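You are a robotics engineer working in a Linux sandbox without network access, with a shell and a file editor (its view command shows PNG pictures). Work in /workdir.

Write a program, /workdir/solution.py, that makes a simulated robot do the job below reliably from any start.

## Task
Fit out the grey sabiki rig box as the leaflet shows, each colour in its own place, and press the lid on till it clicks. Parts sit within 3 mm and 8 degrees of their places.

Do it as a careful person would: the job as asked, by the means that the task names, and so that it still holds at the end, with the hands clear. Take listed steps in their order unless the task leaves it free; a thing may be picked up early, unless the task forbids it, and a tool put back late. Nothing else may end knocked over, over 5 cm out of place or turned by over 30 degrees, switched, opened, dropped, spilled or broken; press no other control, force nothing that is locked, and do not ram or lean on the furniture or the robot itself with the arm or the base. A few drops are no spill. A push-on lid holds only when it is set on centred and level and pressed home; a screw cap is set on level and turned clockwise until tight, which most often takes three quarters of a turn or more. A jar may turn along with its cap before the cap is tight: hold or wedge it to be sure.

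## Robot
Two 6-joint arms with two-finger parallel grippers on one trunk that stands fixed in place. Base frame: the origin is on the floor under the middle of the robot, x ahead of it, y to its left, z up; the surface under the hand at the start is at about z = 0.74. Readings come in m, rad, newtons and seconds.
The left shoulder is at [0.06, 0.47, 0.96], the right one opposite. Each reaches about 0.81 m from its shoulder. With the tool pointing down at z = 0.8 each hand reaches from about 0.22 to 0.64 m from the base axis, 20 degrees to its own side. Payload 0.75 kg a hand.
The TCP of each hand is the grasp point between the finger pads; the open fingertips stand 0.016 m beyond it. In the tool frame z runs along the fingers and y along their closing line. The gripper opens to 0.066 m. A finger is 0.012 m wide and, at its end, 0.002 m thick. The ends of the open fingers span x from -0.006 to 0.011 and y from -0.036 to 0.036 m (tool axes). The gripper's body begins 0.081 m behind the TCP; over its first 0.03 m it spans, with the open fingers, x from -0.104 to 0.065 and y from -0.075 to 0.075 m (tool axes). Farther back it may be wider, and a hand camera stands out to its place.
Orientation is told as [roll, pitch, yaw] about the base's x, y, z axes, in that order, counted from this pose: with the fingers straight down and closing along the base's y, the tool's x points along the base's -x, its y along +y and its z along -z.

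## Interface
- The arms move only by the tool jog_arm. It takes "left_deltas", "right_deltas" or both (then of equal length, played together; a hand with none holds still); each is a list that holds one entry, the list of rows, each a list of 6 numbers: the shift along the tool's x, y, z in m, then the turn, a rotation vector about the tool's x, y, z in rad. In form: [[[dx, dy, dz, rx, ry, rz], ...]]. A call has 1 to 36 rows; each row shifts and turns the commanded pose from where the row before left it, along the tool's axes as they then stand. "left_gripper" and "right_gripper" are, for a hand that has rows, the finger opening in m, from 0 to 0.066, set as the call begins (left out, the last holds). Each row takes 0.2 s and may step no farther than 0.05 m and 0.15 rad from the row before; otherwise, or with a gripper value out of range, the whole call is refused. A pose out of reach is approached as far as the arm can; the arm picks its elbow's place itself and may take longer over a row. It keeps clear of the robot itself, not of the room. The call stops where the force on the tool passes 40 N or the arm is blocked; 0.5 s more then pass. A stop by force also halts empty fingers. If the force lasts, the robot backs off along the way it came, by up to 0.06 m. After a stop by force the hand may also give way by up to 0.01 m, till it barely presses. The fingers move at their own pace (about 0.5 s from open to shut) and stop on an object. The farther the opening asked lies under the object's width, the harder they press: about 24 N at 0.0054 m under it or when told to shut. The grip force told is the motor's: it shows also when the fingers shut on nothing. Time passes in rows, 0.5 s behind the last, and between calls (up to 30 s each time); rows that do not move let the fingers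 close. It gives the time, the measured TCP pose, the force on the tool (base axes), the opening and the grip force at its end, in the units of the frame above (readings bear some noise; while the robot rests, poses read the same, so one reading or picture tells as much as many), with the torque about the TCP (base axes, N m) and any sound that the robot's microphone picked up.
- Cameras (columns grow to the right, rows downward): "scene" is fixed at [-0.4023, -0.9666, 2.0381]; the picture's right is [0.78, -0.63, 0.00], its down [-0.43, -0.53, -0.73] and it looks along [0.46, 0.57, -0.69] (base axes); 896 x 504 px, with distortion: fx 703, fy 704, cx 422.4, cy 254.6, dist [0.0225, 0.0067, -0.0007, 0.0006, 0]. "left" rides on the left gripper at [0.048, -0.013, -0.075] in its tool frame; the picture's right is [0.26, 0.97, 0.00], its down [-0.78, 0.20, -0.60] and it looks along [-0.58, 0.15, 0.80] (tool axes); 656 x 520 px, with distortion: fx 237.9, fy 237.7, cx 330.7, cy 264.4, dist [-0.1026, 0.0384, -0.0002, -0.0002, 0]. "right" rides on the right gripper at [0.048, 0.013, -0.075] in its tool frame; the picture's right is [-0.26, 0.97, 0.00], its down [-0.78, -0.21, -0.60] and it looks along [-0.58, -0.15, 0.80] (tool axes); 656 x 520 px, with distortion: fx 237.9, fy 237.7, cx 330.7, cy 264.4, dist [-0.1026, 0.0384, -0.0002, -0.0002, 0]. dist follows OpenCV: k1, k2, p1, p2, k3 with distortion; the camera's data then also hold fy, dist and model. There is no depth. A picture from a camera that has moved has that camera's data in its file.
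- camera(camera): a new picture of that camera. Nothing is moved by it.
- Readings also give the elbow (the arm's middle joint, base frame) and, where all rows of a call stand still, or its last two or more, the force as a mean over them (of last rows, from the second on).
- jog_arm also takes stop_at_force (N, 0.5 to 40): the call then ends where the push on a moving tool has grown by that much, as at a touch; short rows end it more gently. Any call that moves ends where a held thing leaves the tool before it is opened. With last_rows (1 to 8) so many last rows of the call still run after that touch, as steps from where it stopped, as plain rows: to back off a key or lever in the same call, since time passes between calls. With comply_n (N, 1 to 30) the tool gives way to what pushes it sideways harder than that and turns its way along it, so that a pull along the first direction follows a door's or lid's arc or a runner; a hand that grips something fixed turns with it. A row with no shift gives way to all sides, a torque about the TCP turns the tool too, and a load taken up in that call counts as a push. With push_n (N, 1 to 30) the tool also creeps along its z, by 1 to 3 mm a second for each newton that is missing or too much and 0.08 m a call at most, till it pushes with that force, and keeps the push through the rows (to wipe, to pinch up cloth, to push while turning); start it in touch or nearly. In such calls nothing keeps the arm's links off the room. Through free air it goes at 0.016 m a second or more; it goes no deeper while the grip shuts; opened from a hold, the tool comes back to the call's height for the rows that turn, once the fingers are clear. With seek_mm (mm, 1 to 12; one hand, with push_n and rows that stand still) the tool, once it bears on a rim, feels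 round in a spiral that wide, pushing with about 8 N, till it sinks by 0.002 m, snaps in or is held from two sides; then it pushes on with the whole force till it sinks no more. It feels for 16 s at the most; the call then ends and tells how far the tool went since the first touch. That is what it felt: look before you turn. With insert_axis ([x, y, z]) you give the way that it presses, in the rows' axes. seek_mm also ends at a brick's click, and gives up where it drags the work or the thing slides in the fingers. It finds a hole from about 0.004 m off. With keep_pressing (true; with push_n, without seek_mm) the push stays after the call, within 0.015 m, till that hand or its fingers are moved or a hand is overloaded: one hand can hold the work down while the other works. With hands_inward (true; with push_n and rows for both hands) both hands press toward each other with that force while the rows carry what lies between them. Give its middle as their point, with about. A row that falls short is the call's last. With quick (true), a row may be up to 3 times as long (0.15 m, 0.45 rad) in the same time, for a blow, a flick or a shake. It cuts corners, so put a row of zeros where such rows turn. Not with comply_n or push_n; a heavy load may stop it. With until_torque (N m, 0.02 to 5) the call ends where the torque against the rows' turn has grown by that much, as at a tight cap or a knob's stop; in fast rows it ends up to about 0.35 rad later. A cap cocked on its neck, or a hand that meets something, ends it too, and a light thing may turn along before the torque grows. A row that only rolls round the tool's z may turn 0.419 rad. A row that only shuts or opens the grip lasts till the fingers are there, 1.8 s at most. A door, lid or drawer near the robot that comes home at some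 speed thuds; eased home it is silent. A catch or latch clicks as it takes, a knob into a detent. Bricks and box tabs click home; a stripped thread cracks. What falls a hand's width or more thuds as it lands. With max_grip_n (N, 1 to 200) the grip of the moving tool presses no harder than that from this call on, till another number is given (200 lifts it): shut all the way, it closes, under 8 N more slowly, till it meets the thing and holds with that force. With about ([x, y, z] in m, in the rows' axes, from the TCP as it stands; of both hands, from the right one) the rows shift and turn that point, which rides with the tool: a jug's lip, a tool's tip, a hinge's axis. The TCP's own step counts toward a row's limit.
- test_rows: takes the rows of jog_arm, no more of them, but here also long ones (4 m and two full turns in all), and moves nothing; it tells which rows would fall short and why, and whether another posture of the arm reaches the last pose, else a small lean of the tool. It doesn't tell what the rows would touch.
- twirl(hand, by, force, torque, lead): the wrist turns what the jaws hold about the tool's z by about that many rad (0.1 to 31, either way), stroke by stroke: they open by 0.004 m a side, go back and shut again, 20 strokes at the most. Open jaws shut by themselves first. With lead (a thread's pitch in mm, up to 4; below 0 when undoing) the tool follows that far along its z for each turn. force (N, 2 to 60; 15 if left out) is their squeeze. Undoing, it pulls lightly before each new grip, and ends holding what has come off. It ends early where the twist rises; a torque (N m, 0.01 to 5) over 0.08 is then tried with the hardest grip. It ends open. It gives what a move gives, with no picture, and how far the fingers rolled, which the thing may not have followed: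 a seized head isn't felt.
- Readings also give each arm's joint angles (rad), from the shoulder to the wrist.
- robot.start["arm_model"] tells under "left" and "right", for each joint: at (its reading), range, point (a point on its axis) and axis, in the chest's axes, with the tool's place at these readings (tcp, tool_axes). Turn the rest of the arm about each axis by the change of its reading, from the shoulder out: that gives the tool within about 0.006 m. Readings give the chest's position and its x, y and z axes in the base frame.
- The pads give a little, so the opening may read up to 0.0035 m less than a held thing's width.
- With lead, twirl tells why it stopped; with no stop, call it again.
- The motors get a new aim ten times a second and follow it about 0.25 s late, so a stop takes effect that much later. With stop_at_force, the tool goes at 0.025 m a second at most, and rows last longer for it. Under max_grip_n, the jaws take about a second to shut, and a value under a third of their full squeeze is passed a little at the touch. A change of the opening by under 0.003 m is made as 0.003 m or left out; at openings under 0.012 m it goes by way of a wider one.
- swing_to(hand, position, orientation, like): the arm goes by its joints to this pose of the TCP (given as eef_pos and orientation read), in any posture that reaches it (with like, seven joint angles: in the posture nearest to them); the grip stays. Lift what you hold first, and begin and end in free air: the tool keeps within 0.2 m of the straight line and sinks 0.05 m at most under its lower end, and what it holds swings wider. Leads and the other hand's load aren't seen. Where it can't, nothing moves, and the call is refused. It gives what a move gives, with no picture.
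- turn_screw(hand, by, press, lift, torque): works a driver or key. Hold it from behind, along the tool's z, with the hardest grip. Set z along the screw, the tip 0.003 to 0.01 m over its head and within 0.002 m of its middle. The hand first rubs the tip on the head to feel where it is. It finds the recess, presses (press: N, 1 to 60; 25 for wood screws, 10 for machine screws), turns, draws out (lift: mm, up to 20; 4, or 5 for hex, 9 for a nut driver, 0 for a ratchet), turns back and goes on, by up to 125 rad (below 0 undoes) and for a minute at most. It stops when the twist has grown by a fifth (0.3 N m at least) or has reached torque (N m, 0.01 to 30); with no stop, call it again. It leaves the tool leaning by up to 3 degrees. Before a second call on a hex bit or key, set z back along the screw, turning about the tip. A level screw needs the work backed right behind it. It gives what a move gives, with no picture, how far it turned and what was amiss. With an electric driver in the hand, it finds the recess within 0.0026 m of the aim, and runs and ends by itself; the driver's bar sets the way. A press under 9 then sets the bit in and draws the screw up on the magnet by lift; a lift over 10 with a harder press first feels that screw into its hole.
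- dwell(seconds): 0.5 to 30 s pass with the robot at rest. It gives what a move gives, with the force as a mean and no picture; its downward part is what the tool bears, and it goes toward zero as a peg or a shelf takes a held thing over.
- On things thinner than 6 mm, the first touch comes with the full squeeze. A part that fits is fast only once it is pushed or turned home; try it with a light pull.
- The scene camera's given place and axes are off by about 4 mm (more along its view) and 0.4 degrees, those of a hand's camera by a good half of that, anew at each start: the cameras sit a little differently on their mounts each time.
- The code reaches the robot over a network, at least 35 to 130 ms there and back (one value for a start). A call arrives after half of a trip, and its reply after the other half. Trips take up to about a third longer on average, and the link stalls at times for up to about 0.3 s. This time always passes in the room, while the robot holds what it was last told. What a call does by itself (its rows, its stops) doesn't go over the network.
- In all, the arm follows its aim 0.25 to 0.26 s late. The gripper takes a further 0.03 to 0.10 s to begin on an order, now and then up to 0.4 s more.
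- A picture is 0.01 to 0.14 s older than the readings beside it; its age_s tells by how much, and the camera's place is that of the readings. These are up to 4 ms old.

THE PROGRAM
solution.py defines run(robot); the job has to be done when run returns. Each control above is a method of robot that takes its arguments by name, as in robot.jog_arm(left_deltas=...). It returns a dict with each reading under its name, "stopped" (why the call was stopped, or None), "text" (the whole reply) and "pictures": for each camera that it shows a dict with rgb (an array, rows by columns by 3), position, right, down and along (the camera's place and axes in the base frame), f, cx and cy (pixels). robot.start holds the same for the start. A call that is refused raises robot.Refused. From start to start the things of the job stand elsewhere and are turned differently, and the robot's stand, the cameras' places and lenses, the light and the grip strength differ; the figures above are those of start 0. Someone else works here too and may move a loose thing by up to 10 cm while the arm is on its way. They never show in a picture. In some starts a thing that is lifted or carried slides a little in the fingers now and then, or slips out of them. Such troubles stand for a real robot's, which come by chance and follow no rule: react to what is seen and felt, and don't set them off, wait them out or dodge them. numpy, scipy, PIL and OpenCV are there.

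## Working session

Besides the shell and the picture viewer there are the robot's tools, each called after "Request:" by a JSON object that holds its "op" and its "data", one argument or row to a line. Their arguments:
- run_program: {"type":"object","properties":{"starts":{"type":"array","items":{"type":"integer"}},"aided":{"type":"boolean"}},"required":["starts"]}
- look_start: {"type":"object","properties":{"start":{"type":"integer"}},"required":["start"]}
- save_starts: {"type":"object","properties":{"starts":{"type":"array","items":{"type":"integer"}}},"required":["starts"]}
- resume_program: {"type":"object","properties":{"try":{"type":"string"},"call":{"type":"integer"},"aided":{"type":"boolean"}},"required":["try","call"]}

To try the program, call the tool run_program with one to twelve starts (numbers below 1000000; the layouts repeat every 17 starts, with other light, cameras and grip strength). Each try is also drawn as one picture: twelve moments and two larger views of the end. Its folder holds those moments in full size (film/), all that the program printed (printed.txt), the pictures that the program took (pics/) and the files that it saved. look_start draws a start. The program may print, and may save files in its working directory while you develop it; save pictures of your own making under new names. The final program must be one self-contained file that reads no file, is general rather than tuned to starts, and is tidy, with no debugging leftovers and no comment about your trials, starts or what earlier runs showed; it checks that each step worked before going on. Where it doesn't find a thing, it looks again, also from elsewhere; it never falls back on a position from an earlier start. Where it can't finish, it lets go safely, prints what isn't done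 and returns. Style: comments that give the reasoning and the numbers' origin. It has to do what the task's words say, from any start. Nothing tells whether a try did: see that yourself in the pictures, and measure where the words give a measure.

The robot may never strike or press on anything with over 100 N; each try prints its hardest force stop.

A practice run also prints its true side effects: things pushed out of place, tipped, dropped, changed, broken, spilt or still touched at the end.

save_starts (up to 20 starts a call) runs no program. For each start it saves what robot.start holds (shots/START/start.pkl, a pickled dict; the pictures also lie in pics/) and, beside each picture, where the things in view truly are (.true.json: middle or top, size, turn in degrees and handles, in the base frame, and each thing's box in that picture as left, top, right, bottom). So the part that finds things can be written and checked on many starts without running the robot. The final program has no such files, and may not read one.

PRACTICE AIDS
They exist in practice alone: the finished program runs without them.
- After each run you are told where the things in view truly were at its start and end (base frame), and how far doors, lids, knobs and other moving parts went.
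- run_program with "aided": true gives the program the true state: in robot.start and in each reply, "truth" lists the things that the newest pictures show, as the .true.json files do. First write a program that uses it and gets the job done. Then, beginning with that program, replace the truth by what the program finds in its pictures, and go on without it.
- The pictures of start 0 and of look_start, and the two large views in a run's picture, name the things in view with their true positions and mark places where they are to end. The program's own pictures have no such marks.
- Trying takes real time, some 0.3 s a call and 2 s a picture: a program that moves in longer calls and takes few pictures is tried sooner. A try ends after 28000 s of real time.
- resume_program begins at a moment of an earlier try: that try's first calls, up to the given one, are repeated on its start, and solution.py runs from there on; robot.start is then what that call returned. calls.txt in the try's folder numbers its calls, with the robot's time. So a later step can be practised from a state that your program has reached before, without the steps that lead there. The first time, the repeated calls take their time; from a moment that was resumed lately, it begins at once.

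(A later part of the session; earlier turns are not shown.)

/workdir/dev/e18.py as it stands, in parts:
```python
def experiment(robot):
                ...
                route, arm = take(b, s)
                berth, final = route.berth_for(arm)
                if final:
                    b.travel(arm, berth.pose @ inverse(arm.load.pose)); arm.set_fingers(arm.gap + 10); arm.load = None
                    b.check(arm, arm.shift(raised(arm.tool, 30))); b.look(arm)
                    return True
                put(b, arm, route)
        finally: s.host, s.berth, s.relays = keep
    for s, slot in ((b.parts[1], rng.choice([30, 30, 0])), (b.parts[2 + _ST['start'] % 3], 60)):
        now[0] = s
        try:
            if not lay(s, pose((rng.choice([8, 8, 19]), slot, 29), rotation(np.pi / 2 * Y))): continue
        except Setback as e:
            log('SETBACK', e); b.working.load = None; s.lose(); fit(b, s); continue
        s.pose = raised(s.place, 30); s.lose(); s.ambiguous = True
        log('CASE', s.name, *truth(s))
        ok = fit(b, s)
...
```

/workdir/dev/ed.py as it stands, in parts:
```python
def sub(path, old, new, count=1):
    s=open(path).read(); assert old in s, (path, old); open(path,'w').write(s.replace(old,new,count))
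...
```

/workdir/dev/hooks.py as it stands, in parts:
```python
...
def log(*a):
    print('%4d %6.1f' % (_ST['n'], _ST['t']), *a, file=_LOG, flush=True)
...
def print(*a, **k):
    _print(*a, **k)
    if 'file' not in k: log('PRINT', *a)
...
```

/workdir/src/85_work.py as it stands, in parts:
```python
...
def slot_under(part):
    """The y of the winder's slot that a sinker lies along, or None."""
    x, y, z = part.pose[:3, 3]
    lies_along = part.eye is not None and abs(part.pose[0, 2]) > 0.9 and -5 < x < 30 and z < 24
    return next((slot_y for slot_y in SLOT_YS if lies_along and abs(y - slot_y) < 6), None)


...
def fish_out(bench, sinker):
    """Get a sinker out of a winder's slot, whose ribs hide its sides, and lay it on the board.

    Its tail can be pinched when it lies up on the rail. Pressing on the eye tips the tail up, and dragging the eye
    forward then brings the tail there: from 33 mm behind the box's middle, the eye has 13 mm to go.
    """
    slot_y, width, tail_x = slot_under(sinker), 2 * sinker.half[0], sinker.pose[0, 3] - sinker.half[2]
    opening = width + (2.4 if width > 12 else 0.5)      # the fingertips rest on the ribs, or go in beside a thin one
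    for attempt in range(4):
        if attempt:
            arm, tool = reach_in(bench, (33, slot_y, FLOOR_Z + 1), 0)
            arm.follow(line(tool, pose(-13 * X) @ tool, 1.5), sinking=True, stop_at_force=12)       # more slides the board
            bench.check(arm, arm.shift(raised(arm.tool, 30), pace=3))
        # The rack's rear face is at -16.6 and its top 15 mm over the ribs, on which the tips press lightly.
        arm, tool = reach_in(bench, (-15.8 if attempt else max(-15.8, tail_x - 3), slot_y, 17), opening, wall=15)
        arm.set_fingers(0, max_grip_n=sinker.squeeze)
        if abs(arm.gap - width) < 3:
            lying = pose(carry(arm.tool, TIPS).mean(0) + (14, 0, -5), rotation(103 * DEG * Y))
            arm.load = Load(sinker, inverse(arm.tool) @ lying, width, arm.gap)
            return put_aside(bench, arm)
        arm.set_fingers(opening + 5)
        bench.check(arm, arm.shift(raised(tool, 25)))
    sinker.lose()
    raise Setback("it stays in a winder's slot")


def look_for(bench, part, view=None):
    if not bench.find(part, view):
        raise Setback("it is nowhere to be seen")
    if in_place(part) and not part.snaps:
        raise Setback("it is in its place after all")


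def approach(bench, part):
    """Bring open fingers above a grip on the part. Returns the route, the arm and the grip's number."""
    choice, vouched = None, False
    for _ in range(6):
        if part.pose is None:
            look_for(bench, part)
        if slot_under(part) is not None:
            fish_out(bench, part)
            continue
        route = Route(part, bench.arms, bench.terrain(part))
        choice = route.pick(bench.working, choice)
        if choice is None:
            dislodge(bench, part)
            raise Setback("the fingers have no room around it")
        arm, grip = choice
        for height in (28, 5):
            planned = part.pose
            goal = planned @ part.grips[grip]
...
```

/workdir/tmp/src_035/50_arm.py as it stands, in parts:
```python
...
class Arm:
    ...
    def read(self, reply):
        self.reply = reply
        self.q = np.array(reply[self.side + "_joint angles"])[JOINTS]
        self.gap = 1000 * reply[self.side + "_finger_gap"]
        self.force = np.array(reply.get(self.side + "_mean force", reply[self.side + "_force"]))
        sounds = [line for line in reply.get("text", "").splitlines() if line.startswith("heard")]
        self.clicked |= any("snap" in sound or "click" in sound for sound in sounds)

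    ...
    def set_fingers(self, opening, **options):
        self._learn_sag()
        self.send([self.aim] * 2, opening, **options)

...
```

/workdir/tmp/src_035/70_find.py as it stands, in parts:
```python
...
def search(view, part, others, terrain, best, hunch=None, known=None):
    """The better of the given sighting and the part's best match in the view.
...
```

View /workdir/runs/042_start5/film/11_904s.png

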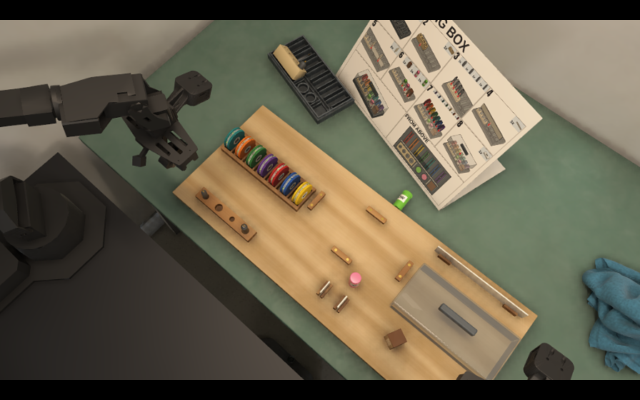

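```bash
cd /workdir; cat dev/ed.py; cat dev/build.py; sed -n 150,320p src/50_arm.py
```

```text
def sub(path, old, new, count=1):
    s=open(path).read(); assert old in s, (path, old); open(path,'w').write(s.replace(old,new,count))
def between(path, a, b, new):
    s=open(path).read(); i=s.index(a); j=s.index(b,i) if b else len(s); open(path,'w').write(s[:i]+new+s[j:])
G,V,K,P,A,L,F,B,W=['/workdir/src/'+n+'.py' for n in('10_geom','20_vision','30_kit','40_parts','50_arm','60_plan','70_find','80_bench','85_work')];H='/workdir/dev/hooks.py'
import sys,glob,pickle
src=''.join(open(f).read().rstrip('\n')+'\n\n\n' for f in sorted(glob.glob('/workdir/src/*.py'))).rstrip('\n')+'\n'
if len(sys.argv)>1:
    S={tuple(pickle.load(open(f'/workdir/shots/{i}/start.pkl','rb'))['left_eef_pos']):i for i in range(17)}
    src+=f'\n_STARTS={S!r}\n'+open('/workdir/dev/hooks.py').read()
    for f in sys.argv[2:]: src+='\n'+open(f).read()
open('/workdir/solution.py','w').write(src);compile(src,'solution.py','exec');print(len(src.split('\n')),'lines')


def line(start, end, pace):
    """Poses on the straight way between two, about 'pace' mm apart."""
    way = difference(end, start)
    count = int(max(np.linalg.norm(way[:3]) / pace, np.linalg.norm(way[3:]) / 0.08)) + 1
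    return [nudged(start, share * way) for share in np.arange(1, count + 1) / count]


class Load:
    """A part in the fingers, with its width between the pads and what the opening reads on it."""

    def __init__(self, part, where, width, gap):
        self.part, self.width, self.gap = part, width, gap
        self.gripped = where    # tool axes: where it was gripped,
        self.seat = where       # where it was last seen to slide to,
        self.pose = where       # and where the newest picture shows it


class Arm:
    """One arm, moved in kit axes in spite of its soft, sticky joints.

    A joint rests anywhere within its play of its command plus a sag, and trails by that play when it moves.
    So commands lead by the play. The figures are from step tests; the sag is learnt further at each landing.
    """

    PLAY = 1e-3 * np.array([2.2, 0, 6.5, 3.5, 3.5, 3])
    SAG = 1e-3 * np.array([0, 4.5, 10, 0, -1.5, -1.5])
    BY_REACH = 1e-3 * np.array([0, 0.035, 0, 0, 0, 0])      # per mm: the shoulder bears more, the farther out
    STIFFNESS = np.array([400, 400, 300, 70, 70, 70])       # N m per rad
    ROLLING = np.array([True, False, False, True, False, True])
    DROP = 10           # mm of descent, after which every joint that takes part has used up its play

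    def __init__(self, robot, side):
        self.robot, self.side = robot, side
        self.links, self.calibration = Linkage(robot.start, side), None
        # Parked, the hand hangs over its own end of the board, out of the other's way.
        self.parked = self.links.joints(pose((300, 330 if side == "left" else -330, 1000), TOOL_DOWN))
        self.sag, self.lesson = self.SAG.copy(), None
        self.way = np.zeros(6)      # which way each joint was last driven
        self.clicked = False        # whether a click was heard since this was last reset
        self.read(robot.start)
        self.aim, self.aim_known = self.links.forward(self.q), False        # the commanded pose, in the base frame
        told = pose(1000 * np.array(robot.start[side + "_eef_pos"]),
                    Rotation.from_euler("xyz", robot.start[side + "_orientation"]).as_matrix() @ TOOL_DOWN)
        self.mount = inverse(told) @ View(robot.start["pictures"][side]).told
        self.load = None

    def read(self, reply):
        self.reply = reply
        self.q = np.array(reply[self.side + "_joint angles"])[JOINTS]
        self.gap = 1000 * reply[self.side + "_finger_gap"]
        self.force = np.array(reply.get(self.side + "_mean force", reply[self.side + "_force"]))
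        sounds = [line for line in reply.get("text", "").splitlines() if line.startswith("heard")]
        self.clicked |= any("snap" in sound or "click" in sound for sound in sounds)

    @property
    def tool(self):
        return self.calibration.tool(self.q)

    def fingers(self, tool):
        return [Body(shape, tool @ pose(side * self.gap / 2 * Y)) for side, shape in FINGERS.items()]

    def carried(self, tool):
        """The fingers and what they hold."""
        return self.fingers(tool) + ([Body(self.load.part.shape, tool @ self.load.pose)] if self.load else [])

    def load_points(self):
        return carry(self.load.pose, self.load.part.shape.points[::4]) if self.load else np.zeros((0, 3))

    def swing(self, q):
        """Go to a posture by an absolute command, after which the commanded pose is known for sure."""
        aim = self.links.forward(q)
        angles = Rotation.from_matrix(aim[:3, :3] @ TOOL_DOWN).as_euler("xyz")
        self.read(self.robot.swing_to(hand=self.side, position=(aim[:3, 3] / 1000).tolist(),
                                      orientation=angles.tolist(), like=np.insert(q, 2, 0).tolist()))
        self.aim, self.aim_known, self.lesson, self.way = aim, True, None, np.zeros(6)

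    def lose_aim(self):
        """After a stop or a push the robot goes on from about where the tool is."""
        self.aim, self.aim_known, self.lesson, self.way = self.links.forward(self.q), False, None, np.zeros(6)

    def send(self, aims, opening=None, **options):
        """Command these poses one after the other. Returns why the arm stopped short, or None."""
        rows = []
        for aim in aims:
            way = difference(aim, self.aim)
            for left in range(int(max(np.linalg.norm(way[:3]) / 49, np.linalg.norm(way[3:]) / 0.147)) + 1, 0, -1):
                shift, twist = difference(aim, self.aim).reshape(2, 3) @ self.aim[:3, :3] / left
                rows.append(np.r_[shift / 1000, twist].round(4))        # the robot takes four decimals
                self.aim = self.aim @ pose(1000 * rows[-1][:3], rotation(rows[-1][3:]))
        if opening is not None:
            options[self.side + "_gripper"] = float(np.clip(opening, 0, WIDE_OPEN)) / 1000
        for first in range(0, len(rows), 36):
            self.read(self.robot.jog_arm(**{self.side + "_deltas": [np.array(rows[first:first + 36]).tolist()]}, **options))
            stopped = self.reply["stopped"] or "out of reach" in self.reply["text"] and "the pose is out of reach"
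            if stopped:
                self.lose_aim()
                return stopped
        return None

    def _band(self, q):
        """The joints' sag and play in a posture."""
        more = self.BY_REACH * self.links.reach(q)
        return self.sag + more, self.PLAY + more

    def _learn_sag(self):
        """Learn from the last landing. This waits till the next move, as a picture may tell the joints more finely."""
        if self.lesson is not None:
            sag, play = self._band(self.q)
            lag = self.q - self.links.joints(self.aim) - sag
            news = np.where(self.lesson != 0, lag + self.lesson * play, lag - lag.clip(-play, play))
            if np.abs(news).max() < 0.025:      # more than that comes from touching something
                self.sag = (self.sag + 0.4 * news).clip(self.SAG - 0.02, self.SAG + 0.02)
            self.lesson = None

    def follow(self, tools, learn=False, sinking=False, **options):
        """Go through these tool poses, one a row. Returns why the arm stopped short, or None.

        Turning the shoulder back jerks the hand up by some 5 mm. So in sinking, the other joints stand in for it.
        """
        self._learn_sag()
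        now = turned_at = self.q
        # A rolling joint is best commanded to the middle of its play, where the scatter does not move it.
        command = np.where(self.ROLLING, now - self.sag, self.links.joints(self.aim))
        aims, way = [], np.where(self.ROLLING, 0, self.way)
        for goal in self.calibration.joints(np.array(tools)):
            if sinking and way[1] >= 0 and goal[1] < now[1]:
                goal = goal + (now[1] - goal[1]) * self.links.stand_in(now)
            sag, play = self._band(goal)
            onward = (goal - now) * way > 0
            moving = onward | (np.abs(goal - now) > 0.3 * play)     # turning round for less would only add error
            turned_at = np.where(moving & ~onward, now, turned_at)
            way, now = np.where(moving, np.sign(goal - now), way), np.where(moving, goal, now)
            command = np.where(moving, goal - sag + play * way, command)
            aims.append(self.links.forward(command))
        self.way = way
        stopped = self.send(aims + aims[-1:], **options)
        if learn and not stopped:
            self.lesson = way * (np.abs(now - turned_at) > 2e-3)
        return stopped

    def shift(self, goal, pace=6.0, **options):
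        return self.follow(line(self.tool, goal, pace), **options)

    def land(self, goal, via=(), then=(), **options):
        """Come straight down on a pose, which is the one way to reach it within about half a millimetre."""
        above = raised(goal, self.DROP)
        path = list(via) + line(via[-1] if len(via) else self.tool, above, 12) + [above] + line(above, goal, 4)
        return self.follow(path + ([goal] + list(then) if len(then) else []), learn=not len(then), **options)

    def miss(self, goal, points):
        """How far the points (tool axes) lie from where the goal has them: sideways at most, and their mean height."""
        off = carry(self.tool, points) - carry(goal, points)
        return np.linalg.norm(off[:, :2], axis=1).max(), off[:, 2].mean()

    def set_fingers(self, opening, **options):
        self._learn_sag()
        self.send([self.aim] * 2, opening, **options)

    def bear_down(self, force):
        """Bring the force on the tool toward this many N, straight up.

        A command that just lies deeper would also push sideways, since the arm is stiffest along its length.
        So each joint is led by the torque that is still missing there.
        """
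        tip = self.links.forward(self.q) @ pose(TIPS.mean(0))
        levers = [(self.links.forward(self.q + 1e-4 * e) @ pose(TIPS.mean(0)) - tip)[:3, 3] / 0.1 for e in np.eye(6)]
        lead = np.array(levers) @ (self.force - force * Z) / self.STIFFNESS
        command = self.links.joints(self.aim)
        return self.send([self.links.forward(command + share * lead) for share in (0.5, 1, 1, 1)])
```

```bash
cd /workdir; cat > tmp/p.py <<'EOF'
exec(open('dev/ed.py').read())
sub(W, "(2.4 if width > 12 else 0.5)", "(2.4 if width > 13 else 0.5)")
sub(W, "        arm.set_fingers(opening + 5)\n", "        arm.set_fingers(arm.gap + 3.5)      # any wider, the fingers would jam between the ribs and lift the box\n")
sub(W, """    choice, vouched = None, False
    for _ in range(6):
        if part.pose is None:
            look_for(bench, part)
        if slot_under(part) is not None:
            fish_out(bench, part)
            continue
""", """    choice, vouched = None, False
    for _ in range(6):
        if part.pose is None:
            look_for(bench, part)
        if slot_under(part) is not None:
            fish_out(bench, part)
            look_for(bench, part)
""")
EOF
python3 tmp/p.py
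python3 - <<'EOF'
import glob,re,collections
c=collections.Counter()
for f in sorted(glob.glob('/workdir/runs/*/log.txt')):
    for l in open(f, errors='ignore'):
        m=re.search(r'fingers [lr] ([\d.]+) -> ([\d.]+)',l)
        if m and float(m[1])-float(m[2])>3: c[f.split('/')[3]]+=1; 
print(c)
EOF
sed -e "s/for s, slot in ((b.parts\[1\], rng.choice(\[30, 30, 0\])), (b.parts\[2 + _ST\['start'\] % 3\], 60)):/for s, slot in ((b.parts[3], 60), (b.parts[4], 30)):/" dev/e18.py > dev/e19.py; grep -n "for s, slot" dev/e19.py; grep -n "sinker" src/40_parts.py | head -20; grep -n "def lose" -A14 src/40_parts.py
```

```text
Counter({'042_start5': 4})
25:    for s, slot in ((b.parts[3], 60), (b.parts[4], 30)):
169:HOLES = {8: -31.5, 7: -9.5, 6: 12.5, 5: 34.5}       # the rack's holes along its length, by the sinker's radius
178:    rack = Part("sinker rack", solids, in_front_row(58, 15, 0.6), holds, spare=4)
189:def make_sinker(radius, rack):
194:    sinker = Part(f"{2 * radius} mm sinker", solids, berth, holds, axis=Z, spare=4,
196:    sinker.host, sinker.eye = rack, 18.5 * Z
197:    sinker.shortfalls += (7.5,)         # from a winder's slot, no more than a pinch of it stands out
198:    return sinker
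279:            [make_sinker(radius, rack) for radius in HOLES],
99:    def lose(self, mirage=False):
100-        if self.pose is not None:
101-            self.mirages += [self.pose[:3, 3]] * mirage
102-            self.last, self.pose = self.pose, None
103-
104-    def twin_nearest(self, target, where):
105-        twins = target @ self.fine_twins
106-        return twins[np.einsum("nij,ij->n", twins[:, :3, :3], where[:3, :3]).argmax()]
107-
108-    def error(self, where, target):
109-        """Distance (mm) and angle (degrees) from a target."""
110-        off = difference(where, self.twin_nearest(target, where))
111-        return np.linalg.norm(off[:3]), np.linalg.norm(off[3:]) / DEG
112-
113-    def distinct(self, poses):
```

```bash
cd /workdir; cat > tmp/p.py <<'EOF'
exec(open('dev/ed.py').read())
sub(W, """            fish_out(bench, part)
            look_for(bench, part)
""", """            fish_out(bench, part)
            continue
""")
EOF
python3 tmp/p.py; python3 dev/build.py dev dev/e19.py
```

```text
2637 lines
```

Request:
{"op": "run_program", "data": {
  "starts": [5,1,7,11],
  "aided": true
}}

```text
start 5: the program ran to its end; ended at 1155 s after 473 calls; force stops 0; side effects: none; picture: runs/043_start5/film.png
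truly, at the start (base frame, m): sinker rack middle [0.34, 0.085, 0.773], turned -90.0 degrees; thinnest pencil sinker middle [0.325, 0.24, 0.783], turned -90.0 degrees; thin pencil sinker middle [0.325, 0.32, 0.783], turned -90.0 degrees; thick pencil sinker middle [0.325, 0.2, 0.783], turned -90.0 degrees; thickest pencil sinker middle [0.325, 0.28, 0.783], turned -90.0 degrees; long divider middle [0.56, -0.24, 0.774], turned -90.0 degrees; short divider middle [0.34, -0.01, 0.775], turned -90.0 degrees; short divider middle [0.34, -0.055, 0.775], turned -90.0 degrees; green bead tube middle [0.58, -0.009, 0.781], turned -176.0 degrees; pink bead tube middle [0.392, -0.046, 0.781], turned -4.0 degrees; snap carton middle [0.353, -0.179, 0.782], turned -116.0 degrees; red rig winder middle [0.465, 0.229, 0.784], turned 0.0 degrees; orange rig winder middle [0.465, 0.331, 0.784], turned 0.0 degrees; yellow rig winder middle [0.465, 0.161, 0.784], turned 0.0 degrees; green rig winder middle [0.465, 0.297, 0.784], turned 0.0 degrees; teal rig winder middle [0.465, 0.365, 0.784], turned 0.0 degrees
truly, at the end (base frame, m): sinker rack middle [0.448, 0.068, 0.777], turned -90.0 degrees; thinnest pencil sinker middle [0.448, 0.103, 0.792], turned 23.0 degrees; thin pencil sinker middle [0.448, 0.08, 0.792], turned 54.0 degrees; thick pencil sinker middle [0.325, 0.2, 0.783], turned -90.0 degrees; thickest pencil sinker middle [0.325, 0.28, 0.783], turned -90.0 degrees; long divider middle [0.56, -0.24, 0.774], turned -90.0 degrees; short divider middle [0.34, -0.01, 0.775], turned -90.0 degrees; short divider middle [0.34, -0.055, 0.775], turned -90.0 degrees; green bead tube middle [0.578, 0.001, 0.781], turned -171.0 degrees; pink bead tube middle [0.392, -0.046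, 0.781], turned -4.0 degrees; snap carton middle [0.353, -0.179, 0.782], turned -116.0 degrees; red rig winder middle [0.465, 0.229, 0.785], turned 0.0 degrees; orange rig winder middle [0.465, 0.331, 0.785], turned 0.0 degrees; yellow rig winder middle [0.465, 0.161, 0.785], turned 180.0 degrees; green rig winder middle [0.465, 0.297, 0.785], turned 0.0 degrees; teal rig winder middle [0.465, 0.365, 0.785], turned 0.0 degrees
12 mm sinker: it stays in a winder's slot
10 mm sinker: the fingers have no room around it
10 mm sinker: the pose is out of reach

start 1: the program ran to its end; ended at 1077 s after 456 calls; force stops 0; side effects: none; picture: runs/043_start1/film.png
truly, at the start (base frame, m): sinker rack middle [0.34, 0.135, 0.773], turned -90.0 degrees; thinnest pencil sinker middle [0.325, 0.29, 0.783], turned -90.0 degrees; thin pencil sinker middle [0.325, 0.37, 0.783], turned -90.0 degrees; thick pencil sinker middle [0.325, 0.25, 0.783], turned -90.0 degrees; thickest pencil sinker middle [0.325, 0.33, 0.783], turned -90.0 degrees; long divider middle [0.56, -0.19, 0.774], turned -90.0 degrees; short divider middle [0.34, 0.04, 0.775], turned -90.0 degrees; short divider middle [0.34, -0.005, 0.775], turned -90.0 degrees; green bead tube middle [0.318, -0.162, 0.781], turned -38.0 degrees; pink bead tube middle [0.372, -0.164, 0.781], turned -87.0 degrees; snap carton middle [0.567, -0.044, 0.782], turned -113.0 degrees; red rig winder middle [0.465, 0.279, 0.784], turned 0.0 degrees; orange rig winder middle [0.465, 0.381, 0.784], turned 0.0 degrees; yellow rig winder middle [0.465, 0.211, 0.784], turned 0.0 degrees; green rig winder middle [0.465, 0.347, 0.784], turned 0.0 degrees; teal rig winder middle [0.465, 0.415, 0.784],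 turned 0.0 degrees
truly, at the end (base frame, m): sinker rack middle [0.449, 0.118, 0.777], turned -90.0 degrees; thinnest pencil sinker middle [0.325, 0.29, 0.783], turned -90.0 degrees; thin pencil sinker middle [0.496, 0.122, 0.768], turned -90.0 degrees; thick pencil sinker middle [0.325, 0.25, 0.783], turned -90.0 degrees; thickest pencil sinker middle [0.325, 0.33, 0.783], turned -90.0 degrees; long divider middle [0.56, -0.19, 0.774], turned -90.0 degrees; short divider middle [0.34, 0.04, 0.775], turned -90.0 degrees; short divider middle [0.34, -0.005, 0.775], turned -90.0 degrees; green bead tube middle [0.318, -0.162, 0.781], turned -38.0 degrees; pink bead tube middle [0.372, -0.164, 0.781], turned -87.0 degrees; snap carton middle [0.567, -0.044, 0.782], turned -113.0 degrees; red rig winder middle [0.465, 0.279, 0.785], turned 0.0 degrees; orange rig winder middle [0.465, 0.381, 0.785], turned 0.0 degrees; yellow rig winder middle [0.465, 0.211, 0.785], turned 0.0 degrees; green rig winder middle [0.465, 0.347, 0.785], turned 0.0 degrees; teal rig winder middle [0.465, 0.415, 0.785], turned 0.0 degrees
sinker rack: it slipped out of the fingers
12 mm sinker: it stays in a winder's slot
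12 mm sinker: it stays in a winder's slot
12 mm sinker: it stays in a winder's slot
12 mm sinker: it stays in a winder's slot
12 mm sinker: it stays in a winder's slot

start 7: the program ran to its end; ended at 682 s after 287 calls; force stops 0; side effects: none; picture: runs/043_start7/film.png
truly, at the start (base frame, m): sinker rack middle [0.388, 0.02, 0.773], turned 92.0 degrees; thinnest pencil sinker middle [0.325, 0.24, 0.783], turned -90.0 degrees; thin pencil sinker middle [0.325, 0.32, 0.783], turned -90.0 degrees; thick pencil sinker middle [0.325, 0.2, 0.783], turned -90.0 degrees; thickest pencil sinker middle [0.325, 0.28, 0.783], turned -90.0 degrees; long divider middle [0.56, -0.24, 0.774], turned -90.0 degrees; short divider middle [0.34, -0.01, 0.775], turned -90.0 degrees; short divider middle [0.34, -0.055, 0.775], turned -90.0 degrees; green bead tube middle [0.317, -0.097, 0.781], turned -87.0 degrees; pink bead tube middle [0.357, -0.115, 0.781], turned -143.0 degrees; snap carton middle [0.351, -0.248, 0.782], turned -155.0 degrees; red rig winder middle [0.465, 0.229, 0.784], turned 0.0 degrees; orange rig winder middle [0.465, 0.331, 0.784], turned 0.0 degrees; yellow rig winder middle [0.465, 0.161, 0.784], turned 0.0 degrees; green rig winder middle [0.465, 0.297, 0.784], turned 0.0 degrees; teal rig winder middle [0.465, 0.365, 0.784], turned 0.0 degrees
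truly, at the end (base frame, m): sinker rack middle [0.449, 0.068, 0.777], turned -90.0 degrees; thinnest pencil sinker middle [0.449, 0.102, 0.792], turned 179.0 degrees; thin pencil sinker middle [0.448, 0.081, 0.792], turned -64.0 degrees; thick pencil sinker middle [0.326, 0.2, 0.783], turned -90.0 degrees; thickest pencil sinker middle [0.326, 0.28, 0.783], turned -90.0 degrees; long divider middle [0.56, -0.24, 0.774], turned -90.0 degrees; short divider middle [0.34, -0.01, 0.775], turned -90.0 degrees; short divider middle [0.34, -0.055, 0.775], turned -90.0 degrees; green bead tube middle [0.317, -0.097, 0.781], turned -87.0 degrees; pink bead tube middle [0.357, -0.115, 0.781], turned -143.0 degrees; snap carton middle [0.351, -0.248, 0.782], turned -155.0 degrees; red rig winder middle [0.465, 0.229, 0.785], turned 0.0 degrees; orange rig winder middle [0.465, 0.331, 0.785], turned 0.0 degrees; yellow rig winder middle [0.465, 0.161, 0.785], turned 0.0 degrees; green rig winder middle [0.465, 0.297, 0.785], turned 0.0 degrees; teal rig winder middle [0.465, 0.365, 0.785], turned 0.0 degrees
12 mm sinker: it stays in a winder's slot

start 11: the program ran to its end; ended at 959 s after 410 calls; force stops 0; side effects: none; picture: runs/043_start11/film.png
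truly, at the start (base frame, m): sinker rack middle [0.319, 0.053, 0.773], turned 6.0 degrees; thinnest pencil sinker middle [0.325, 0.24, 0.783], turned -90.0 degrees; thin pencil sinker middle [0.325, 0.32, 0.783], turned -90.0 degrees; thick pencil sinker middle [0.325, 0.2, 0.783], turned -90.0 degrees; thickest pencil sinker middle [0.325, 0.28, 0.783], turned -90.0 degrees; long divider middle [0.56, -0.24, 0.774], turned -90.0 degrees; short divider middle [0.34, -0.01, 0.775], turned -90.0 degrees; short divider middle [0.34, -0.055, 0.775], turned -90.0 degrees; green bead tube middle [0.335, -0.19, 0.781], turned -90.0 degrees; pink bead tube middle [0.352, -0.087, 0.781], turned -23.0 degrees; snap carton middle [0.352, -0.253, 0.782], turned -58.0 degrees; red rig winder middle [0.465, 0.229, 0.784], turned 0.0 degrees; orange rig winder middle [0.465, 0.331, 0.784], turned 0.0 degrees; yellow rig winder middle [0.465, 0.161, 0.784], turned 0.0 degrees; green rig winder middle [0.465, 0.297, 0.784], turned 0.0 degrees; teal rig winder middle [0.465, 0.365, 0.784], turned 0.0 degrees
truly, at the end (base frame, m): sinker rack middle [0.448, 0.067, 0.777], turned -90.0 degrees; thinnest pencil sinker middle [0.448, 0.102, 0.792], turned 13.0 degrees; thin pencil sinker middle [0.448, 0.08, 0.792], turned 56.0 degrees; thick pencil sinker middle [0.325, 0.2, 0.783], turned -90.0 degrees; thickest pencil sinker middle [0.325, 0.28, 0.783], turned -90.0 degrees; long divider middle [0.56, -0.24, 0.774], turned -90.0 degrees; short divider middle [0.34, -0.01, 0.775], turned -90.0 degrees; short divider middle [0.34, -0.055, 0.775], turned -90.0 degrees; green bead tube middle [0.335, -0.19, 0.781], turned -90.0 degrees; pink bead tube middle [0.352, -0.087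, 0.781], turned -23.0 degrees; snap carton middle [0.345, -0.33, 0.782], turned -58.0 degrees; red rig winder middle [0.465, 0.229, 0.785], turned 0.0 degrees; orange rig winder middle [0.465, 0.331, 0.785], turned 0.0 degrees; yellow rig winder middle [0.465, 0.161, 0.785], turned 0.0 degrees; green rig winder middle [0.465, 0.297, 0.785], turned 0.0 degrees; teal rig winder middle [0.465, 0.365, 0.785], turned 0.0 degrees
10 mm sinker: it stays in a winder's slot
10 mm sinker: stopped in row 3 (left hand): the held thing left the tool; the commanded pose is now the measured one
10 mm sinker: it stays in a winder's slot
10 mm sinker: it slipped out of the fingers
```

```bash
cd /workdir; for d in runs/043_*; do echo == $d; grep "CASE\|RESULT\|REACH\|PRINT\|fingers . 0.0 -> .*max_grip" $d/log.txt | awk '/CASE/{c=1} c' | cut -c1-130 | sed "s/{'max_grip_n': 200}//; s/\.[0-9]\{6,\}//" | head -48; done
```

```text
== runs/043_start1
 156  411.6 CASE 12 mm sinker [18. 61. 10.] 90.0 90
 177  454.6 REACH [-9. 60. 17.] 12 lean 0 [1.4 0.5 3. ] [18. 61. 10.] 90.0 90
 178  455.6     fingers l 0.0 -> 0.0 N 19.7 
 183  466.6 REACH [33 60  5] 0 lean 0 [1.6 0.1 9.3] [18. 61. 10.] 89.0 90
 190  484.3 REACH [-16.  60.  17.] 12 lean 0 [ 0.3 -0.6  3.2] [16. 62. 10.] 90.0 90
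 191  485.5     fingers l 0.0 -> 0.0 N 19.2 
 196  496.8 REACH [33 60  5] 0 lean 0 [ 1.4 -1.2  9. ] [17. 60. 10.] 90.0 90
 203  514.2 REACH [-16.  60.  17.] 12 lean 0 [0.3 0.1 1.2] [15. 60. 10.] 90.0 90
 204  515.4     fingers l 0.0 -> 0.0 N 19.4 
 209  526.6 REACH [33 60  5] 0 lean 0 [ 0.5 -0.9  8.7] [16. 60. 10.] 90.0 90
 216  543.5 REACH [-16.  60.  17.] 12 lean 0 [1.1 1.5 2.7] [16. 60. 10.] 90.0 90
 217  544.7     fingers l 0.0 -> 0.0 N 18.9 
 219  547.7 PRINT 12 mm sinker: it stays in a winder's slot
 234  578.8 REACH [-8. 60. 17.] 12 lean 0 [1.1 3.4 3.2] [17. 60. 10.] 90.0 90
 235  580.0     fingers l 0.0 -> 0.0 N 19.3 
 240  591.2 REACH [33 60  5] 0 lean 0 [ 0.7 -1.9  9.1] [16. 62. 10.] 90.0 90
 247  608.7 REACH [-16.  60.  17.] 12 lean 0 [0.4 0.2 2.1] [15. 62. 10.] 90.0 90
 248  609.9     fingers l 0.0 -> 0.0 N 19.7 
 253  621.2 REACH [33 60  5] 0 lean 0 [1.3 0.  9.3] [17. 62. 10.] 90.0 90
 260  638.3 REACH [-16.  60.  17.] 12 lean 0 [ 0.7 -0.2  2. ] [16. 62. 10.] 90.0 90
 261  639.5     fingers l 0.0 -> 0.0 N 19.6 
 266  650.6 REACH [33 60  5] 0 lean 0 [ 0.8 -1.7  9.4] [17. 61. 10.] 90.0 90
 273  668.2 REACH [-16.  60.  17.] 12 lean 0 [0.1 0.6 3.3] [16. 62. 10.] 90.0 90
 274  669.4     fingers l 0.0 -> 0.0 N 18.7 
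 276  672.5 PRINT 12 mm sinker: it stays in a winder's slot
 291  703.9 REACH [-9. 60. 17.] 12 lean 0 [ 0.  -0.3  1.1] [17. 59. 10.] 90.0 90
 292  705.1     fingers l 0.0 -> 0.0 N 19.3 
 297  716.0 REACH [33 60  5] 0 lean 0 [ 0.6 -1.5  8.7] [17. 59. 10.] 90.0 90
 304  732.9 REACH [-16.  60.  17.] 12 lean 0 [-0.1 -0.1  2.5] [17. 59. 10.] 90.0 90
 305  734.1     fingers l 0.0 -> 0.0 N 19.1 
 310  745.2 REACH [33 60  5] 0 lean 0 [1.2 0.1 9. ] [17. 59. 10.] 90.0 90
 317  762.9 REACH [-16.  60.  17.] 12 lean 0 [ 0.  -0.1  3. ] [16. 59. 10.] 90.0 90
 318  764.1     fingers l 0.0 -> 0.0 N 19.4 
 323  775.2 REACH [33 60  5] 0 lean 0 [ 0.6 -2.8  8.9] [17. 58. 10.] 90.0 90
 330  793.0 REACH [-16.  60.  17.] 12 lean 0 [-0.8  0.2  2.8] [15. 60. 10.] 91.0 90
 331  794.2     fingers l 0.0 -> 0.0 N 18.6 
 333  797.2 PRINT 12 mm sinker: it stays in a winder's slot
 356  852.4 REACH [-9. 60. 17.] 12 lean 0 [ 0.5 -0.   1.1] [15. 62. 10.] 90.0 90
 357  853.6     fingers l 0.0 -> 0.0 N 20.0 
 362  864.7 REACH [33 60  5] 0 lean 0 [ 1.1 -1.5  8.6] [16. 62. 10.] 90.0 90
 369  882.0 REACH [-16.  60.  17.] 12 lean 0 [0.4 0.1 3.2] [16. 61. 10.] 90.0 90
 370  883.2     fingers l 0.0 -> 0.0 N 18.1 
 375  894.4 REACH [33 60  5] 0 lean 0 [ 1.1 -0.5  9.5] [16. 62. 10.] 90.0 90
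 382  911.8 REACH [-16.  60.  17.] 12 lean 0 [0.8 0.7 2.8] [17. 61. 10.] 90.0 90
 383  913.0     fingers l 0.0 -> 0.0 N 18.5 
 388  924.0 REACH [33 60  5] 0 lean 0 [ 0.7 -2.   8.2] [17. 61. 11.] 104.0 96
 395  940.9 REACH [-16.  60.  17.] 12 lean 0 [0.8 1.1 3.1] [13. 61. 12.] 135.0 101
 396  942.1     fingers l 0.0 -> 0.0 N 17.9 
== runs/043_start11
  61  132.6 CASE 12 mm sinker [ 7. 59. 13.] -141.0 104
  84  189.7 REACH [-16.  60.  17.] 12 lean 0 [1.4 0.8 3.4] [10. 59. 12.] 135.0 103
  85  191.3     fingers l 0.0 -> 0.0 N 19.4 
  90  201.9 REACH [33 60  5] 0 lean 5 [ 0.5 -3.7  5.6] [11. 58. 14.] 114.0 109
  95  214.9 REACH [-16.  60.  17.] 12 lean 0 [0.5 1.1 3.1] [ 8. 59. 13.] 84.0 103
  96  216.0     fingers l 0.0 -> 0.0 N 17.9 
 101  226.8 REACH [33 60  5] 0 lean 5 [-1.  -1.4  1.8] [11. 59. 14.] 96.0 113
 106  239.8 REACH [-16.  60.  17.] 12 lean 0 [ 1.1 -0.1  2.2] [ 6. 60. 13.] 100.0 105
 107  240.9     fingers l 0.0 -> 0.0 N 19.2 
 112  251.3 REACH [33 60  5] 0 lean 5 [-0.4 -0.7 -0.5] [ 7. 61. 13.] 100.0 104
 117  264.5 REACH [-16.  60.  17.] 12 lean 0 [0.2 0.2 1.7] [ 5. 60. 13.] 97.0 105
 118  265.7     fingers l 0.0 -> 10.6 N 25.2 
 131  297.7     fingers l 0.0 -> 10.8 N 24.9 
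 142  324.7     fingers l 0.0 -> 10.8 N 24.9 
 152  350.3 RESULT 12 mm sinker True [-32.  69.  34.] 56.0 0
 157  369.9     fingers l 0.0 -> 8.6 N 25.0 
 170  400.0     fingers l 0.0 -> 8.6 N 25.2 
 175  409.8 CASE 10 mm sinker [ 9. 28. 12.] 92.0 103
 198  465.6 REACH [-16.  30.  17.] 10 lean 0 [2.8 0.3 2.1] [11. 29. 11.] 89.0 101
 199  466.7     fingers l 0.0 -> 0.0 N 19.9 
 204  477.2 REACH [33 30  5] 0 lean 10 [1.9 0.1 0.9] [15. 33. 14.] 85.0 115
 209  490.1 REACH [-16.  30.  17.] 10 lean 0 [0.8 0.5 1. ] [ 5. 33. 12.] 96.0 104
 210  491.3     fingers l 0.0 -> 0.0 N 20.1 
 215  501.7 REACH [33 30  5] 0 lean 10 [-0.1  0.2 -0.8] [ 8. 30. 12.] 104.0 103
 220  514.2 REACH [-16.  30.  17.] 10 lean 0 [ 0.5 -0.6  2.2] [ 8. 28. 15.] 95.0 89
 221  515.3     fingers l 0.0 -> 0.0 N 19.7 
 226  526.0 REACH [33 30  5] 0 lean 10 [ 1.4  0.8 -0.9] [10. 28. 11.] 81.0 102
 231  539.0 REACH [-16.  30.  17.] 10 lean 0 [ 0.6 -1.7  2.9] [ 9. 31. 15.] 83.0 89
 232  540.2     fingers l 0.0 -> 0.0 N 20.0 
 234  542.9 PRINT 10 mm sinker: it stays in a winder's slot
 253  595.3 REACH [-16.  30.  17.] 10 lean 0 [-0.4  2.1  2.2] [10. 29. 11.] 90.0 102
 254  596.5     fingers l 0.0 -> 0.0 N 19.7 
 259  607.2 REACH [33 30  5] 0 lean 10 [0.5 1.4 0.5] [12. 29. 11.] 81.0 101
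 264  620.1 REACH [-16.  30.  17.] 10 lean 0 [2.3 0.4 2.4] [ 9. 30. 11.] 77.0 102
 265  621.3     fingers l 0.0 -> 0.0 N 19.7 
 270  632.0 REACH [33 30  5] 0 lean 10 [-0.  -1.1  2. ] [13. 30. 11.] 87.0 101
 275  644.7 REACH [-16.  30.  17.] 10 lean 0 [ 1.  -0.3  0.6] [ 9. 29. 11.] 105.0 102
 276  645.9     fingers l 0.0 -> 0.0 N 19.0 
 278  652.6 PRINT 10 mm sinker: stopped in row 3 (left hand): the held thing left the tool; the commanded pose is now the measured
 283  665.0 REACH [-16.  30.  17.] 10 lean 0 [ 0.7 -0.7  2.2] [12. 32. 11.] 92.0 101
 284  666.1     fingers l 0.0 -> 0.0 N 19.1 
 289  676.8 REACH [33 30  5] 0 lean 10 [ 1.3  1.6 -1.1] [16. 29. 11.] 95.0 99
 294  689.5 REACH [-16.  30.  17.] 10 lean 0 [ 0.7 -1.1  1.5] [15. 29.  9.] 81.0 90
 295  690.6     fingers l 0.0 -> 0.0 N 19.5 
 300  701.1 REACH [33 30  5] 0 lean 10 [ 0.5 -0.7  2.6] [15. 30.  9.] 79.0 90
 305  713.9 REACH [-16.  30.  17.] 10 lean 0 [3.1 0.7 0.9] [15. 29.  9.] 85.0 90
 306  715.0     fingers l 0.0 -> 0.0 N 19.4 
 311  725.5 REACH [33 30  5] 0 lean 10 [ 1.1 -1.6  6. ] [16. 31. 11.] -151.0 102
== runs/043_start5
  63  142.5 CASE 12 mm sinker [ 7. 59. 13.] 107.0 104
 120  289.9 REACH [-13.  60.  17.] 12 lean 0 [1.3 1.4 2.8] [ 8. 60. 13.] 104.0 103
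 121  291.1     fingers l 0.0 -> 0.0 N 16.8 
 126  303.1 REACH [33 60  5] 0 lean 10 [1.2 1.1 0.1] [10. 59. 12.] 105.0 103
 131  316.4 REACH [-16.  60.  17.] 12 lean 0 [1.2 0.3 3.5] [ 6. 59. 13.] 107.0 104
 132  317.5     fingers l 0.0 -> 0.0 N 15.5 
 137  328.9 REACH [33 60  5] 0 lean 10 [-0.8  1.1 -1.5] [ 9. 59. 13.] 96.0 103
 142  342.2 REACH [-16.  60.  17.] 12 lean 0 [1.1 0.7 2.5] [ 5. 60. 13.] 96.0 105
 143  343.4     fingers l 0.0 -> 0.0 N 16.2 
 148  355.4 REACH [33 60  5] 0 lean 10 [0.  0.5 0.4] [ 7. 59. 13.] 88.0 103
 153  368.4 REACH [-16.  60.  17.] 12 lean 0 [ 0.7 -0.3  3.6] [ 5. 60. 13.] 92.0 105
 154  369.6     fingers l 0.0 -> 0.0 N 15.7 
 156  373.5 PRINT 12 mm sinker: it stays in a winder's slot
 175  423.0 REACH [-13.  60.  17.] 12 lean 0 [-0.1 -0.7  2.9] [ 6. 59. 13.] 94.0 104
 176  424.4     fingers l 0.0 -> 0.0 N 17.0 
 181  436.4 REACH [33 60  5] 0 lean 10 [-1.2  1.4 -0.9] [ 8. 58. 13.] 98.0 103
 186  449.4 REACH [-16.  60.  17.] 12 lean 0 [1.2 0.5 2. ] [ 5. 59. 13.] 98.0 105
 187  450.6     fingers l 0.0 -> 10.9 N 19.0 
 200  481.5     fingers l 0.0 -> 10.9 N 21.6 
 208  498.6 RESULT 12 mm sinker True [-32.  69.  34.] 55.0 0
 212  512.9     fingers l 0.0 -> 8.8 N 22.0 
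 225  544.3     fingers l 0.0 -> 8.7 N 22.0 
 235  565.4     fingers l 0.0 -> 8.7 N 21.7 
 251  606.0     fingers l 0.0 -> 8.8 N 22.2 
 256  615.8 CASE 10 mm sinker [10. 29. 11.] 99.0 102
 302  717.5 PRINT 10 mm sinker: the fingers have no room around it
 313  756.5 PRINT 10 mm sinker: the pose is out of reach
 430 1049.5 REACH [-16.  30.  17.] 10 lean 5 [ 0.9 -0.3 -1.2] [11. 29. 11.] 95.0 102
 431 1050.5     fingers l 0.0 -> 8.7 N 22.3 
 444 1082.1     fingers l 0.0 -> 8.7 N 21.9 
 455 1110.3     fingers l 0.0 -> 8.7 N 22.4 
 471 1144.9 RESULT 10 mm sinker True [-32.  93.  34.] 23.0 0
== runs/043_start7
  58  134.4 CASE 12 mm sinker [ 8. 59. 13.] -137.0 103
  79  177.2 REACH [-16.  60.  17.] 12 lean 0 [ 0.9 -0.1  3.4] [ 9. 60. 12.] -136.0 103
  80  178.4     fingers l 0.0 -> 0.0 N 22.3 
  85  190.5 REACH [33 60  5] 0 lean 10 [-1.   0.5 -0.2] [ 9. 61. 12.] -104.0 102
  92  207.9 REACH [-16.  60.  17.] 12 lean 0 [ 0.3 -1.6  3.5] [ 5. 61. 13.] -104.0 105
  93  209.1     fingers l 0.0 -> 0.0 N 21.4 
  98  221.0 REACH [33 60  5] 0 lean 10 [-0.3  0.4 -0.7] [ 9. 60. 12.] -92.0 103
 103  234.3 REACH [-16.  60.  17.] 12 lean 0 [-0.1 -1.3  3.3] [ 7. 60. 13.] -93.0 104
 104  235.5     fingers l 0.0 -> 0.0 N 22.1 
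 109  247.5 REACH [33 60  5] 0 lean 10 [0.  0.3 1. ] [13. 61. 15.] -99.0 120
 116  265.2 REACH [-16.  60.  17.] 12 lean 0 [ 1.4 -0.7  3.3] [ 6. 59. 13.] -93.0 105
 117  266.5     fingers l 0.0 -> 0.0 N 21.7 
 119  270.5 PRINT 12 mm sinker: it stays in a winder's slot
 139  326.0 REACH [-16.  60.  17.] 12 lean 0 [-0.2 -1.1  4. ] [ 8. 59. 13.] -96.0 103
 140  327.2     fingers l 0.0 -> 0.0 N 21.9 
 145  338.9 REACH [33 60  5] 0 lean 10 [0.9 0.3 1. ] [10. 58. 12.] -92.0 102
 150  352.1 REACH [-16.  60.  17.] 12 lean 0 [-1.1 -1.2  3. ] [ 5. 59. 13.] -92.0 105
 151  353.3     fingers l 0.0 -> 0.0 N 22.0 
 156  365.4 REACH [33 60  5] 0 lean 10 [ 0.1  0.5 -0.4] [ 7. 59. 13.] -93.0 104
 161  378.5 REACH [-16.  60.  17.] 12 lean 0 [0.1 0.1 1.8] [ 4. 60. 13.] -92.0 105
 162  379.7     fingers l 0.0 -> 10.5 N 26.3 
 175  410.8     fingers l 0.0 -> 10.9 N 28.3 
 184  432.0 RESULT 12 mm sinker True [-33.  69.  34.] -63.0 0
 188  446.1     fingers l 0.0 -> 8.7 N 28.1 
 199  475.5     fingers l 0.0 -> 8.7 N 28.1 
 204  485.7 CASE 10 mm sinker [18. 31.  9.] 90.0 90
 225  529.4 REACH [-6. 30. 17.] 10 lean 10 [-0.9 -1.1  0.6] [18. 31.  9.] 90.0 90
 226  530.8     fingers l 0.0 -> 0.0 N 22.1 
 231  542.3 REACH [33 30  5] 0 lean 15 [-0.1 -1.7  2.7] [16. 33.  9.] -89.0 90
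 238  559.4 REACH [-16.  30.  17.] 10 lean 5 [1.4 1.  3. ] [15. 30.  9.] 93.0 90
 239  560.6     fingers l 0.0 -> 0.0 N 21.4 
 244  571.7 REACH [33 30  5] 0 lean 15 [ 1.7 -2.5  6.7] [16. 29. 11.] 126.0 102
 249  585.1 REACH [-16.  30.  17.] 10 lean 5 [ 0.3  0.  -0.7] [ 8. 32. 12.] -82.0 103
 250  586.3     fingers l 0.0 -> 8.7 N 26.5 
 263  617.9     fingers l 0.0 -> 8.4 N 28.0 
 276  648.1     fingers l 0.0 -> 8.7 N 28.0 
 285  671.4 RESULT 10 mm sinker True [-31.  92.  34.] 179.0 0
```

```bash
cd /workdir; python3 dev/build.py dev && (timeout 500 python3 dev/fake.py 5 2>&1 | tail -3); grep -c Traceback tmp/fake/log.txt; python3 dev/build.py; md5sum solution.py; awk 'length>130{print FILENAME": "FNR": "length}' solution.py; python3 - <<'EOF'
import ast,re,collections
s=open('/workdir/solution.py').read(); t=ast.parse(s)
names=collections.Counter(re.findall(r'[A-Za-z_]\w*', s))
for n in ast.walk(t):
    if isinstance(n,(ast.FunctionDef,ast.ClassDef)) and names[n.name]<2 and not n.name.startswith('__'): print('unused def',n.name)
    if isinstance(n,ast.Name) and isinstance(n.ctx,ast.Store) and names[n.id]<2: print('unused name',n.id,n.lineno)
    if isinstance(n,ast.Attribute) and isinstance(n.ctx,ast.Store) and names[n.attr]<2: print('unused attr',n.attr,n.lineno)
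    if isinstance(n,(ast.Import,ast.ImportFrom)):
        for a in n.names:
            if names[(a.asname or a.name).split('.')[0]]<2: print('unused import',a.name)
EOF
grep -n -i "open(\|pickle\|truth\|\btrial\|start [0-9]\|\bruns\? \(show\|0\)\|debug\|TODO\|print(" solution.py; diff <(cat tmp/solution_clean_035.py) solution.py
```

```text
2600 lines
Not done: the lid's click
0
2466 lines
f00b4965168f9b451dd83842369838e7  solution.py
335:        """How much the picture at pixels (points x trials x 2) looks like each edge, from 0 to 1, and the raw slope."""
378:    trials = RANDOM.normal(size=(int(np.clip(2 * sway @ sway, 900, 5000)), 6))
379:    trials[0] = 0
381:        places = pixels[:, None].astype(np.float32) + (moves @ trials.T.astype(np.float32)).transpose(0, 2, 1)
382:        score = edges.response(places, across, blur)[0].mean(0) - 0.004 * (trials ** 2).sum(1)
383:        ranked = trials[np.argsort(-score)]
385:        for trial in ranked[:200]:
386:            if len(best) < 6 and all(np.linalg.norm((trial - b) * sway) > 1.5 * blur for b in best):
387:                best.append(trial)
390:        trials = (np.array(best)[:, None] + jitter).reshape(-1, 6)
1762:        trials = []
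1769:            trials.append((match.score - toll * len(trials), match, calibration))
1772:        _, match, calibration = max(trials, key=lambda trial: trial[0])
1808:        trials = [(load.seat, (0.5, 0.3, 0.6), rocking)] + [(pose(slip) @ load.gripped, *rest) for slip, *rest in slips]
1810:        for number, (where, shift, angle) in enumerate(trials):
2393:            print(f"{part.name}: {setback}")
2456:        print("Not done: " + ", ".join(undone) if undone else "The box is fitted out and shut.")
2458:        print(f"Not done: {setback}")
2465:            print(f"The hands are not clear yet: {setback}")
2045a2046,2095
> def slot_under(part):
>     """The y of the winder's slot that a sinker lies along, or None."""
>     x, y, z = part.pose[:3, 3]
>     lies_along = part.eye is not None and abs(part.pose[0, 2]) > 0.9 and -5 < x < 30 and z < 24
>     return next((slot_y for slot_y in SLOT_YS if lies_along and abs(y - slot_y) < 6), None)
> 
> 
> def reach_in(bench, corner, opening, wall=0):
>     """Lower the fingertips' front corner to a point, with the hand closing along y and as upright as the reach lets it.
> 
>     Behind a wall that stands so many mm over the point, the corner keeps back by the slope of the fingers' edge.
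>     Returns the arm and the pose that the tool was sent to.
>     """
>     for lean, arm in itertools.product(range(0, 45, 5), sorted(bench.arms, key=lambda arm: arm is not bench.working)):
>         axes = rotation(-lean * DEG * Y) @ TOOL_DOWN
>         tool = pose(corner + wall * np.tan((11 + lean) * DEG) * X - axes @ (8.8, 0, 15.7), axes)
>         if rate(arm, bench.terrain(), raised(tool, 25)[None], 0)[0][0] < 2.5:
>             bench.travel(arm, raised(tool, 26), opening)
>             bench.look(arm)
>             bench.check(arm, arm.land(raised(tool, 18), then=line(raised(tool, 18), tool, 2)))
>             return arm, tool
>     raise Setback("it is out of reach")
> 
> 
> def fish_out(bench, sinker):
>     """Get a sinker out of a winder's slot, whose ribs hide its sides, and lay it on the board.
> 
>     Its tail can be pinched when it lies up on the rail. Pressing on the eye tips the tail up, and dragging the eye
>     forward then brings the tail there: from 33 mm behind the box's middle, the eye has 13 mm to go.
>     """
>     slot_y, width, tail_x = slot_under(sinker), 2 * sinker.half[0], sinker.pose[0, 3] - sinker.half[2]
>     opening = width + (2.4 if width > 13 else 0.5)      # the fingertips rest on the ribs, or go in beside a thin one
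>     for attempt in range(4):
>         if attempt:
>             arm, tool = reach_in(bench, (33, slot_y, FLOOR_Z + 1), 0)
>             arm.follow(line(tool, pose(-13 * X) @ tool, 1.5), sinking=True, stop_at_force=12)       # more slides the board
>             bench.check(arm, arm.shift(raised(arm.tool, 30), pace=3))
>         # The rack's rear face is at -16.6 and its top 15 mm over the ribs, on which the tips press lightly.
>         arm, tool = reach_in(bench, (-15.8 if attempt else max(-15.8, tail_x - 3), slot_y, 17), opening, wall=15)
>         arm.set_fingers(0, max_grip_n=sinker.squeeze)
>         if abs(arm.gap - width) < 3:
>             lying = pose(carry(arm.tool, TIPS).mean(0) + (14, 0, -5), rotation(103 * DEG * Y))
>             arm.load = Load(sinker, inverse(arm.tool) @ lying, width, arm.gap)
>             return put_aside(bench, arm)
>         arm.set_fingers(arm.gap + 3.5)      # any wider, the fingers would jam between the ribs and lift the box
>         bench.check(arm, arm.shift(raised(tool, 25)))
>     sinker.lose()
>     raise Setback("it stays in a winder's slot")
> 
> 
2058a2109,2111
>         if slot_under(part) is not None:
>             fish_out(bench, part)
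>             continue
```

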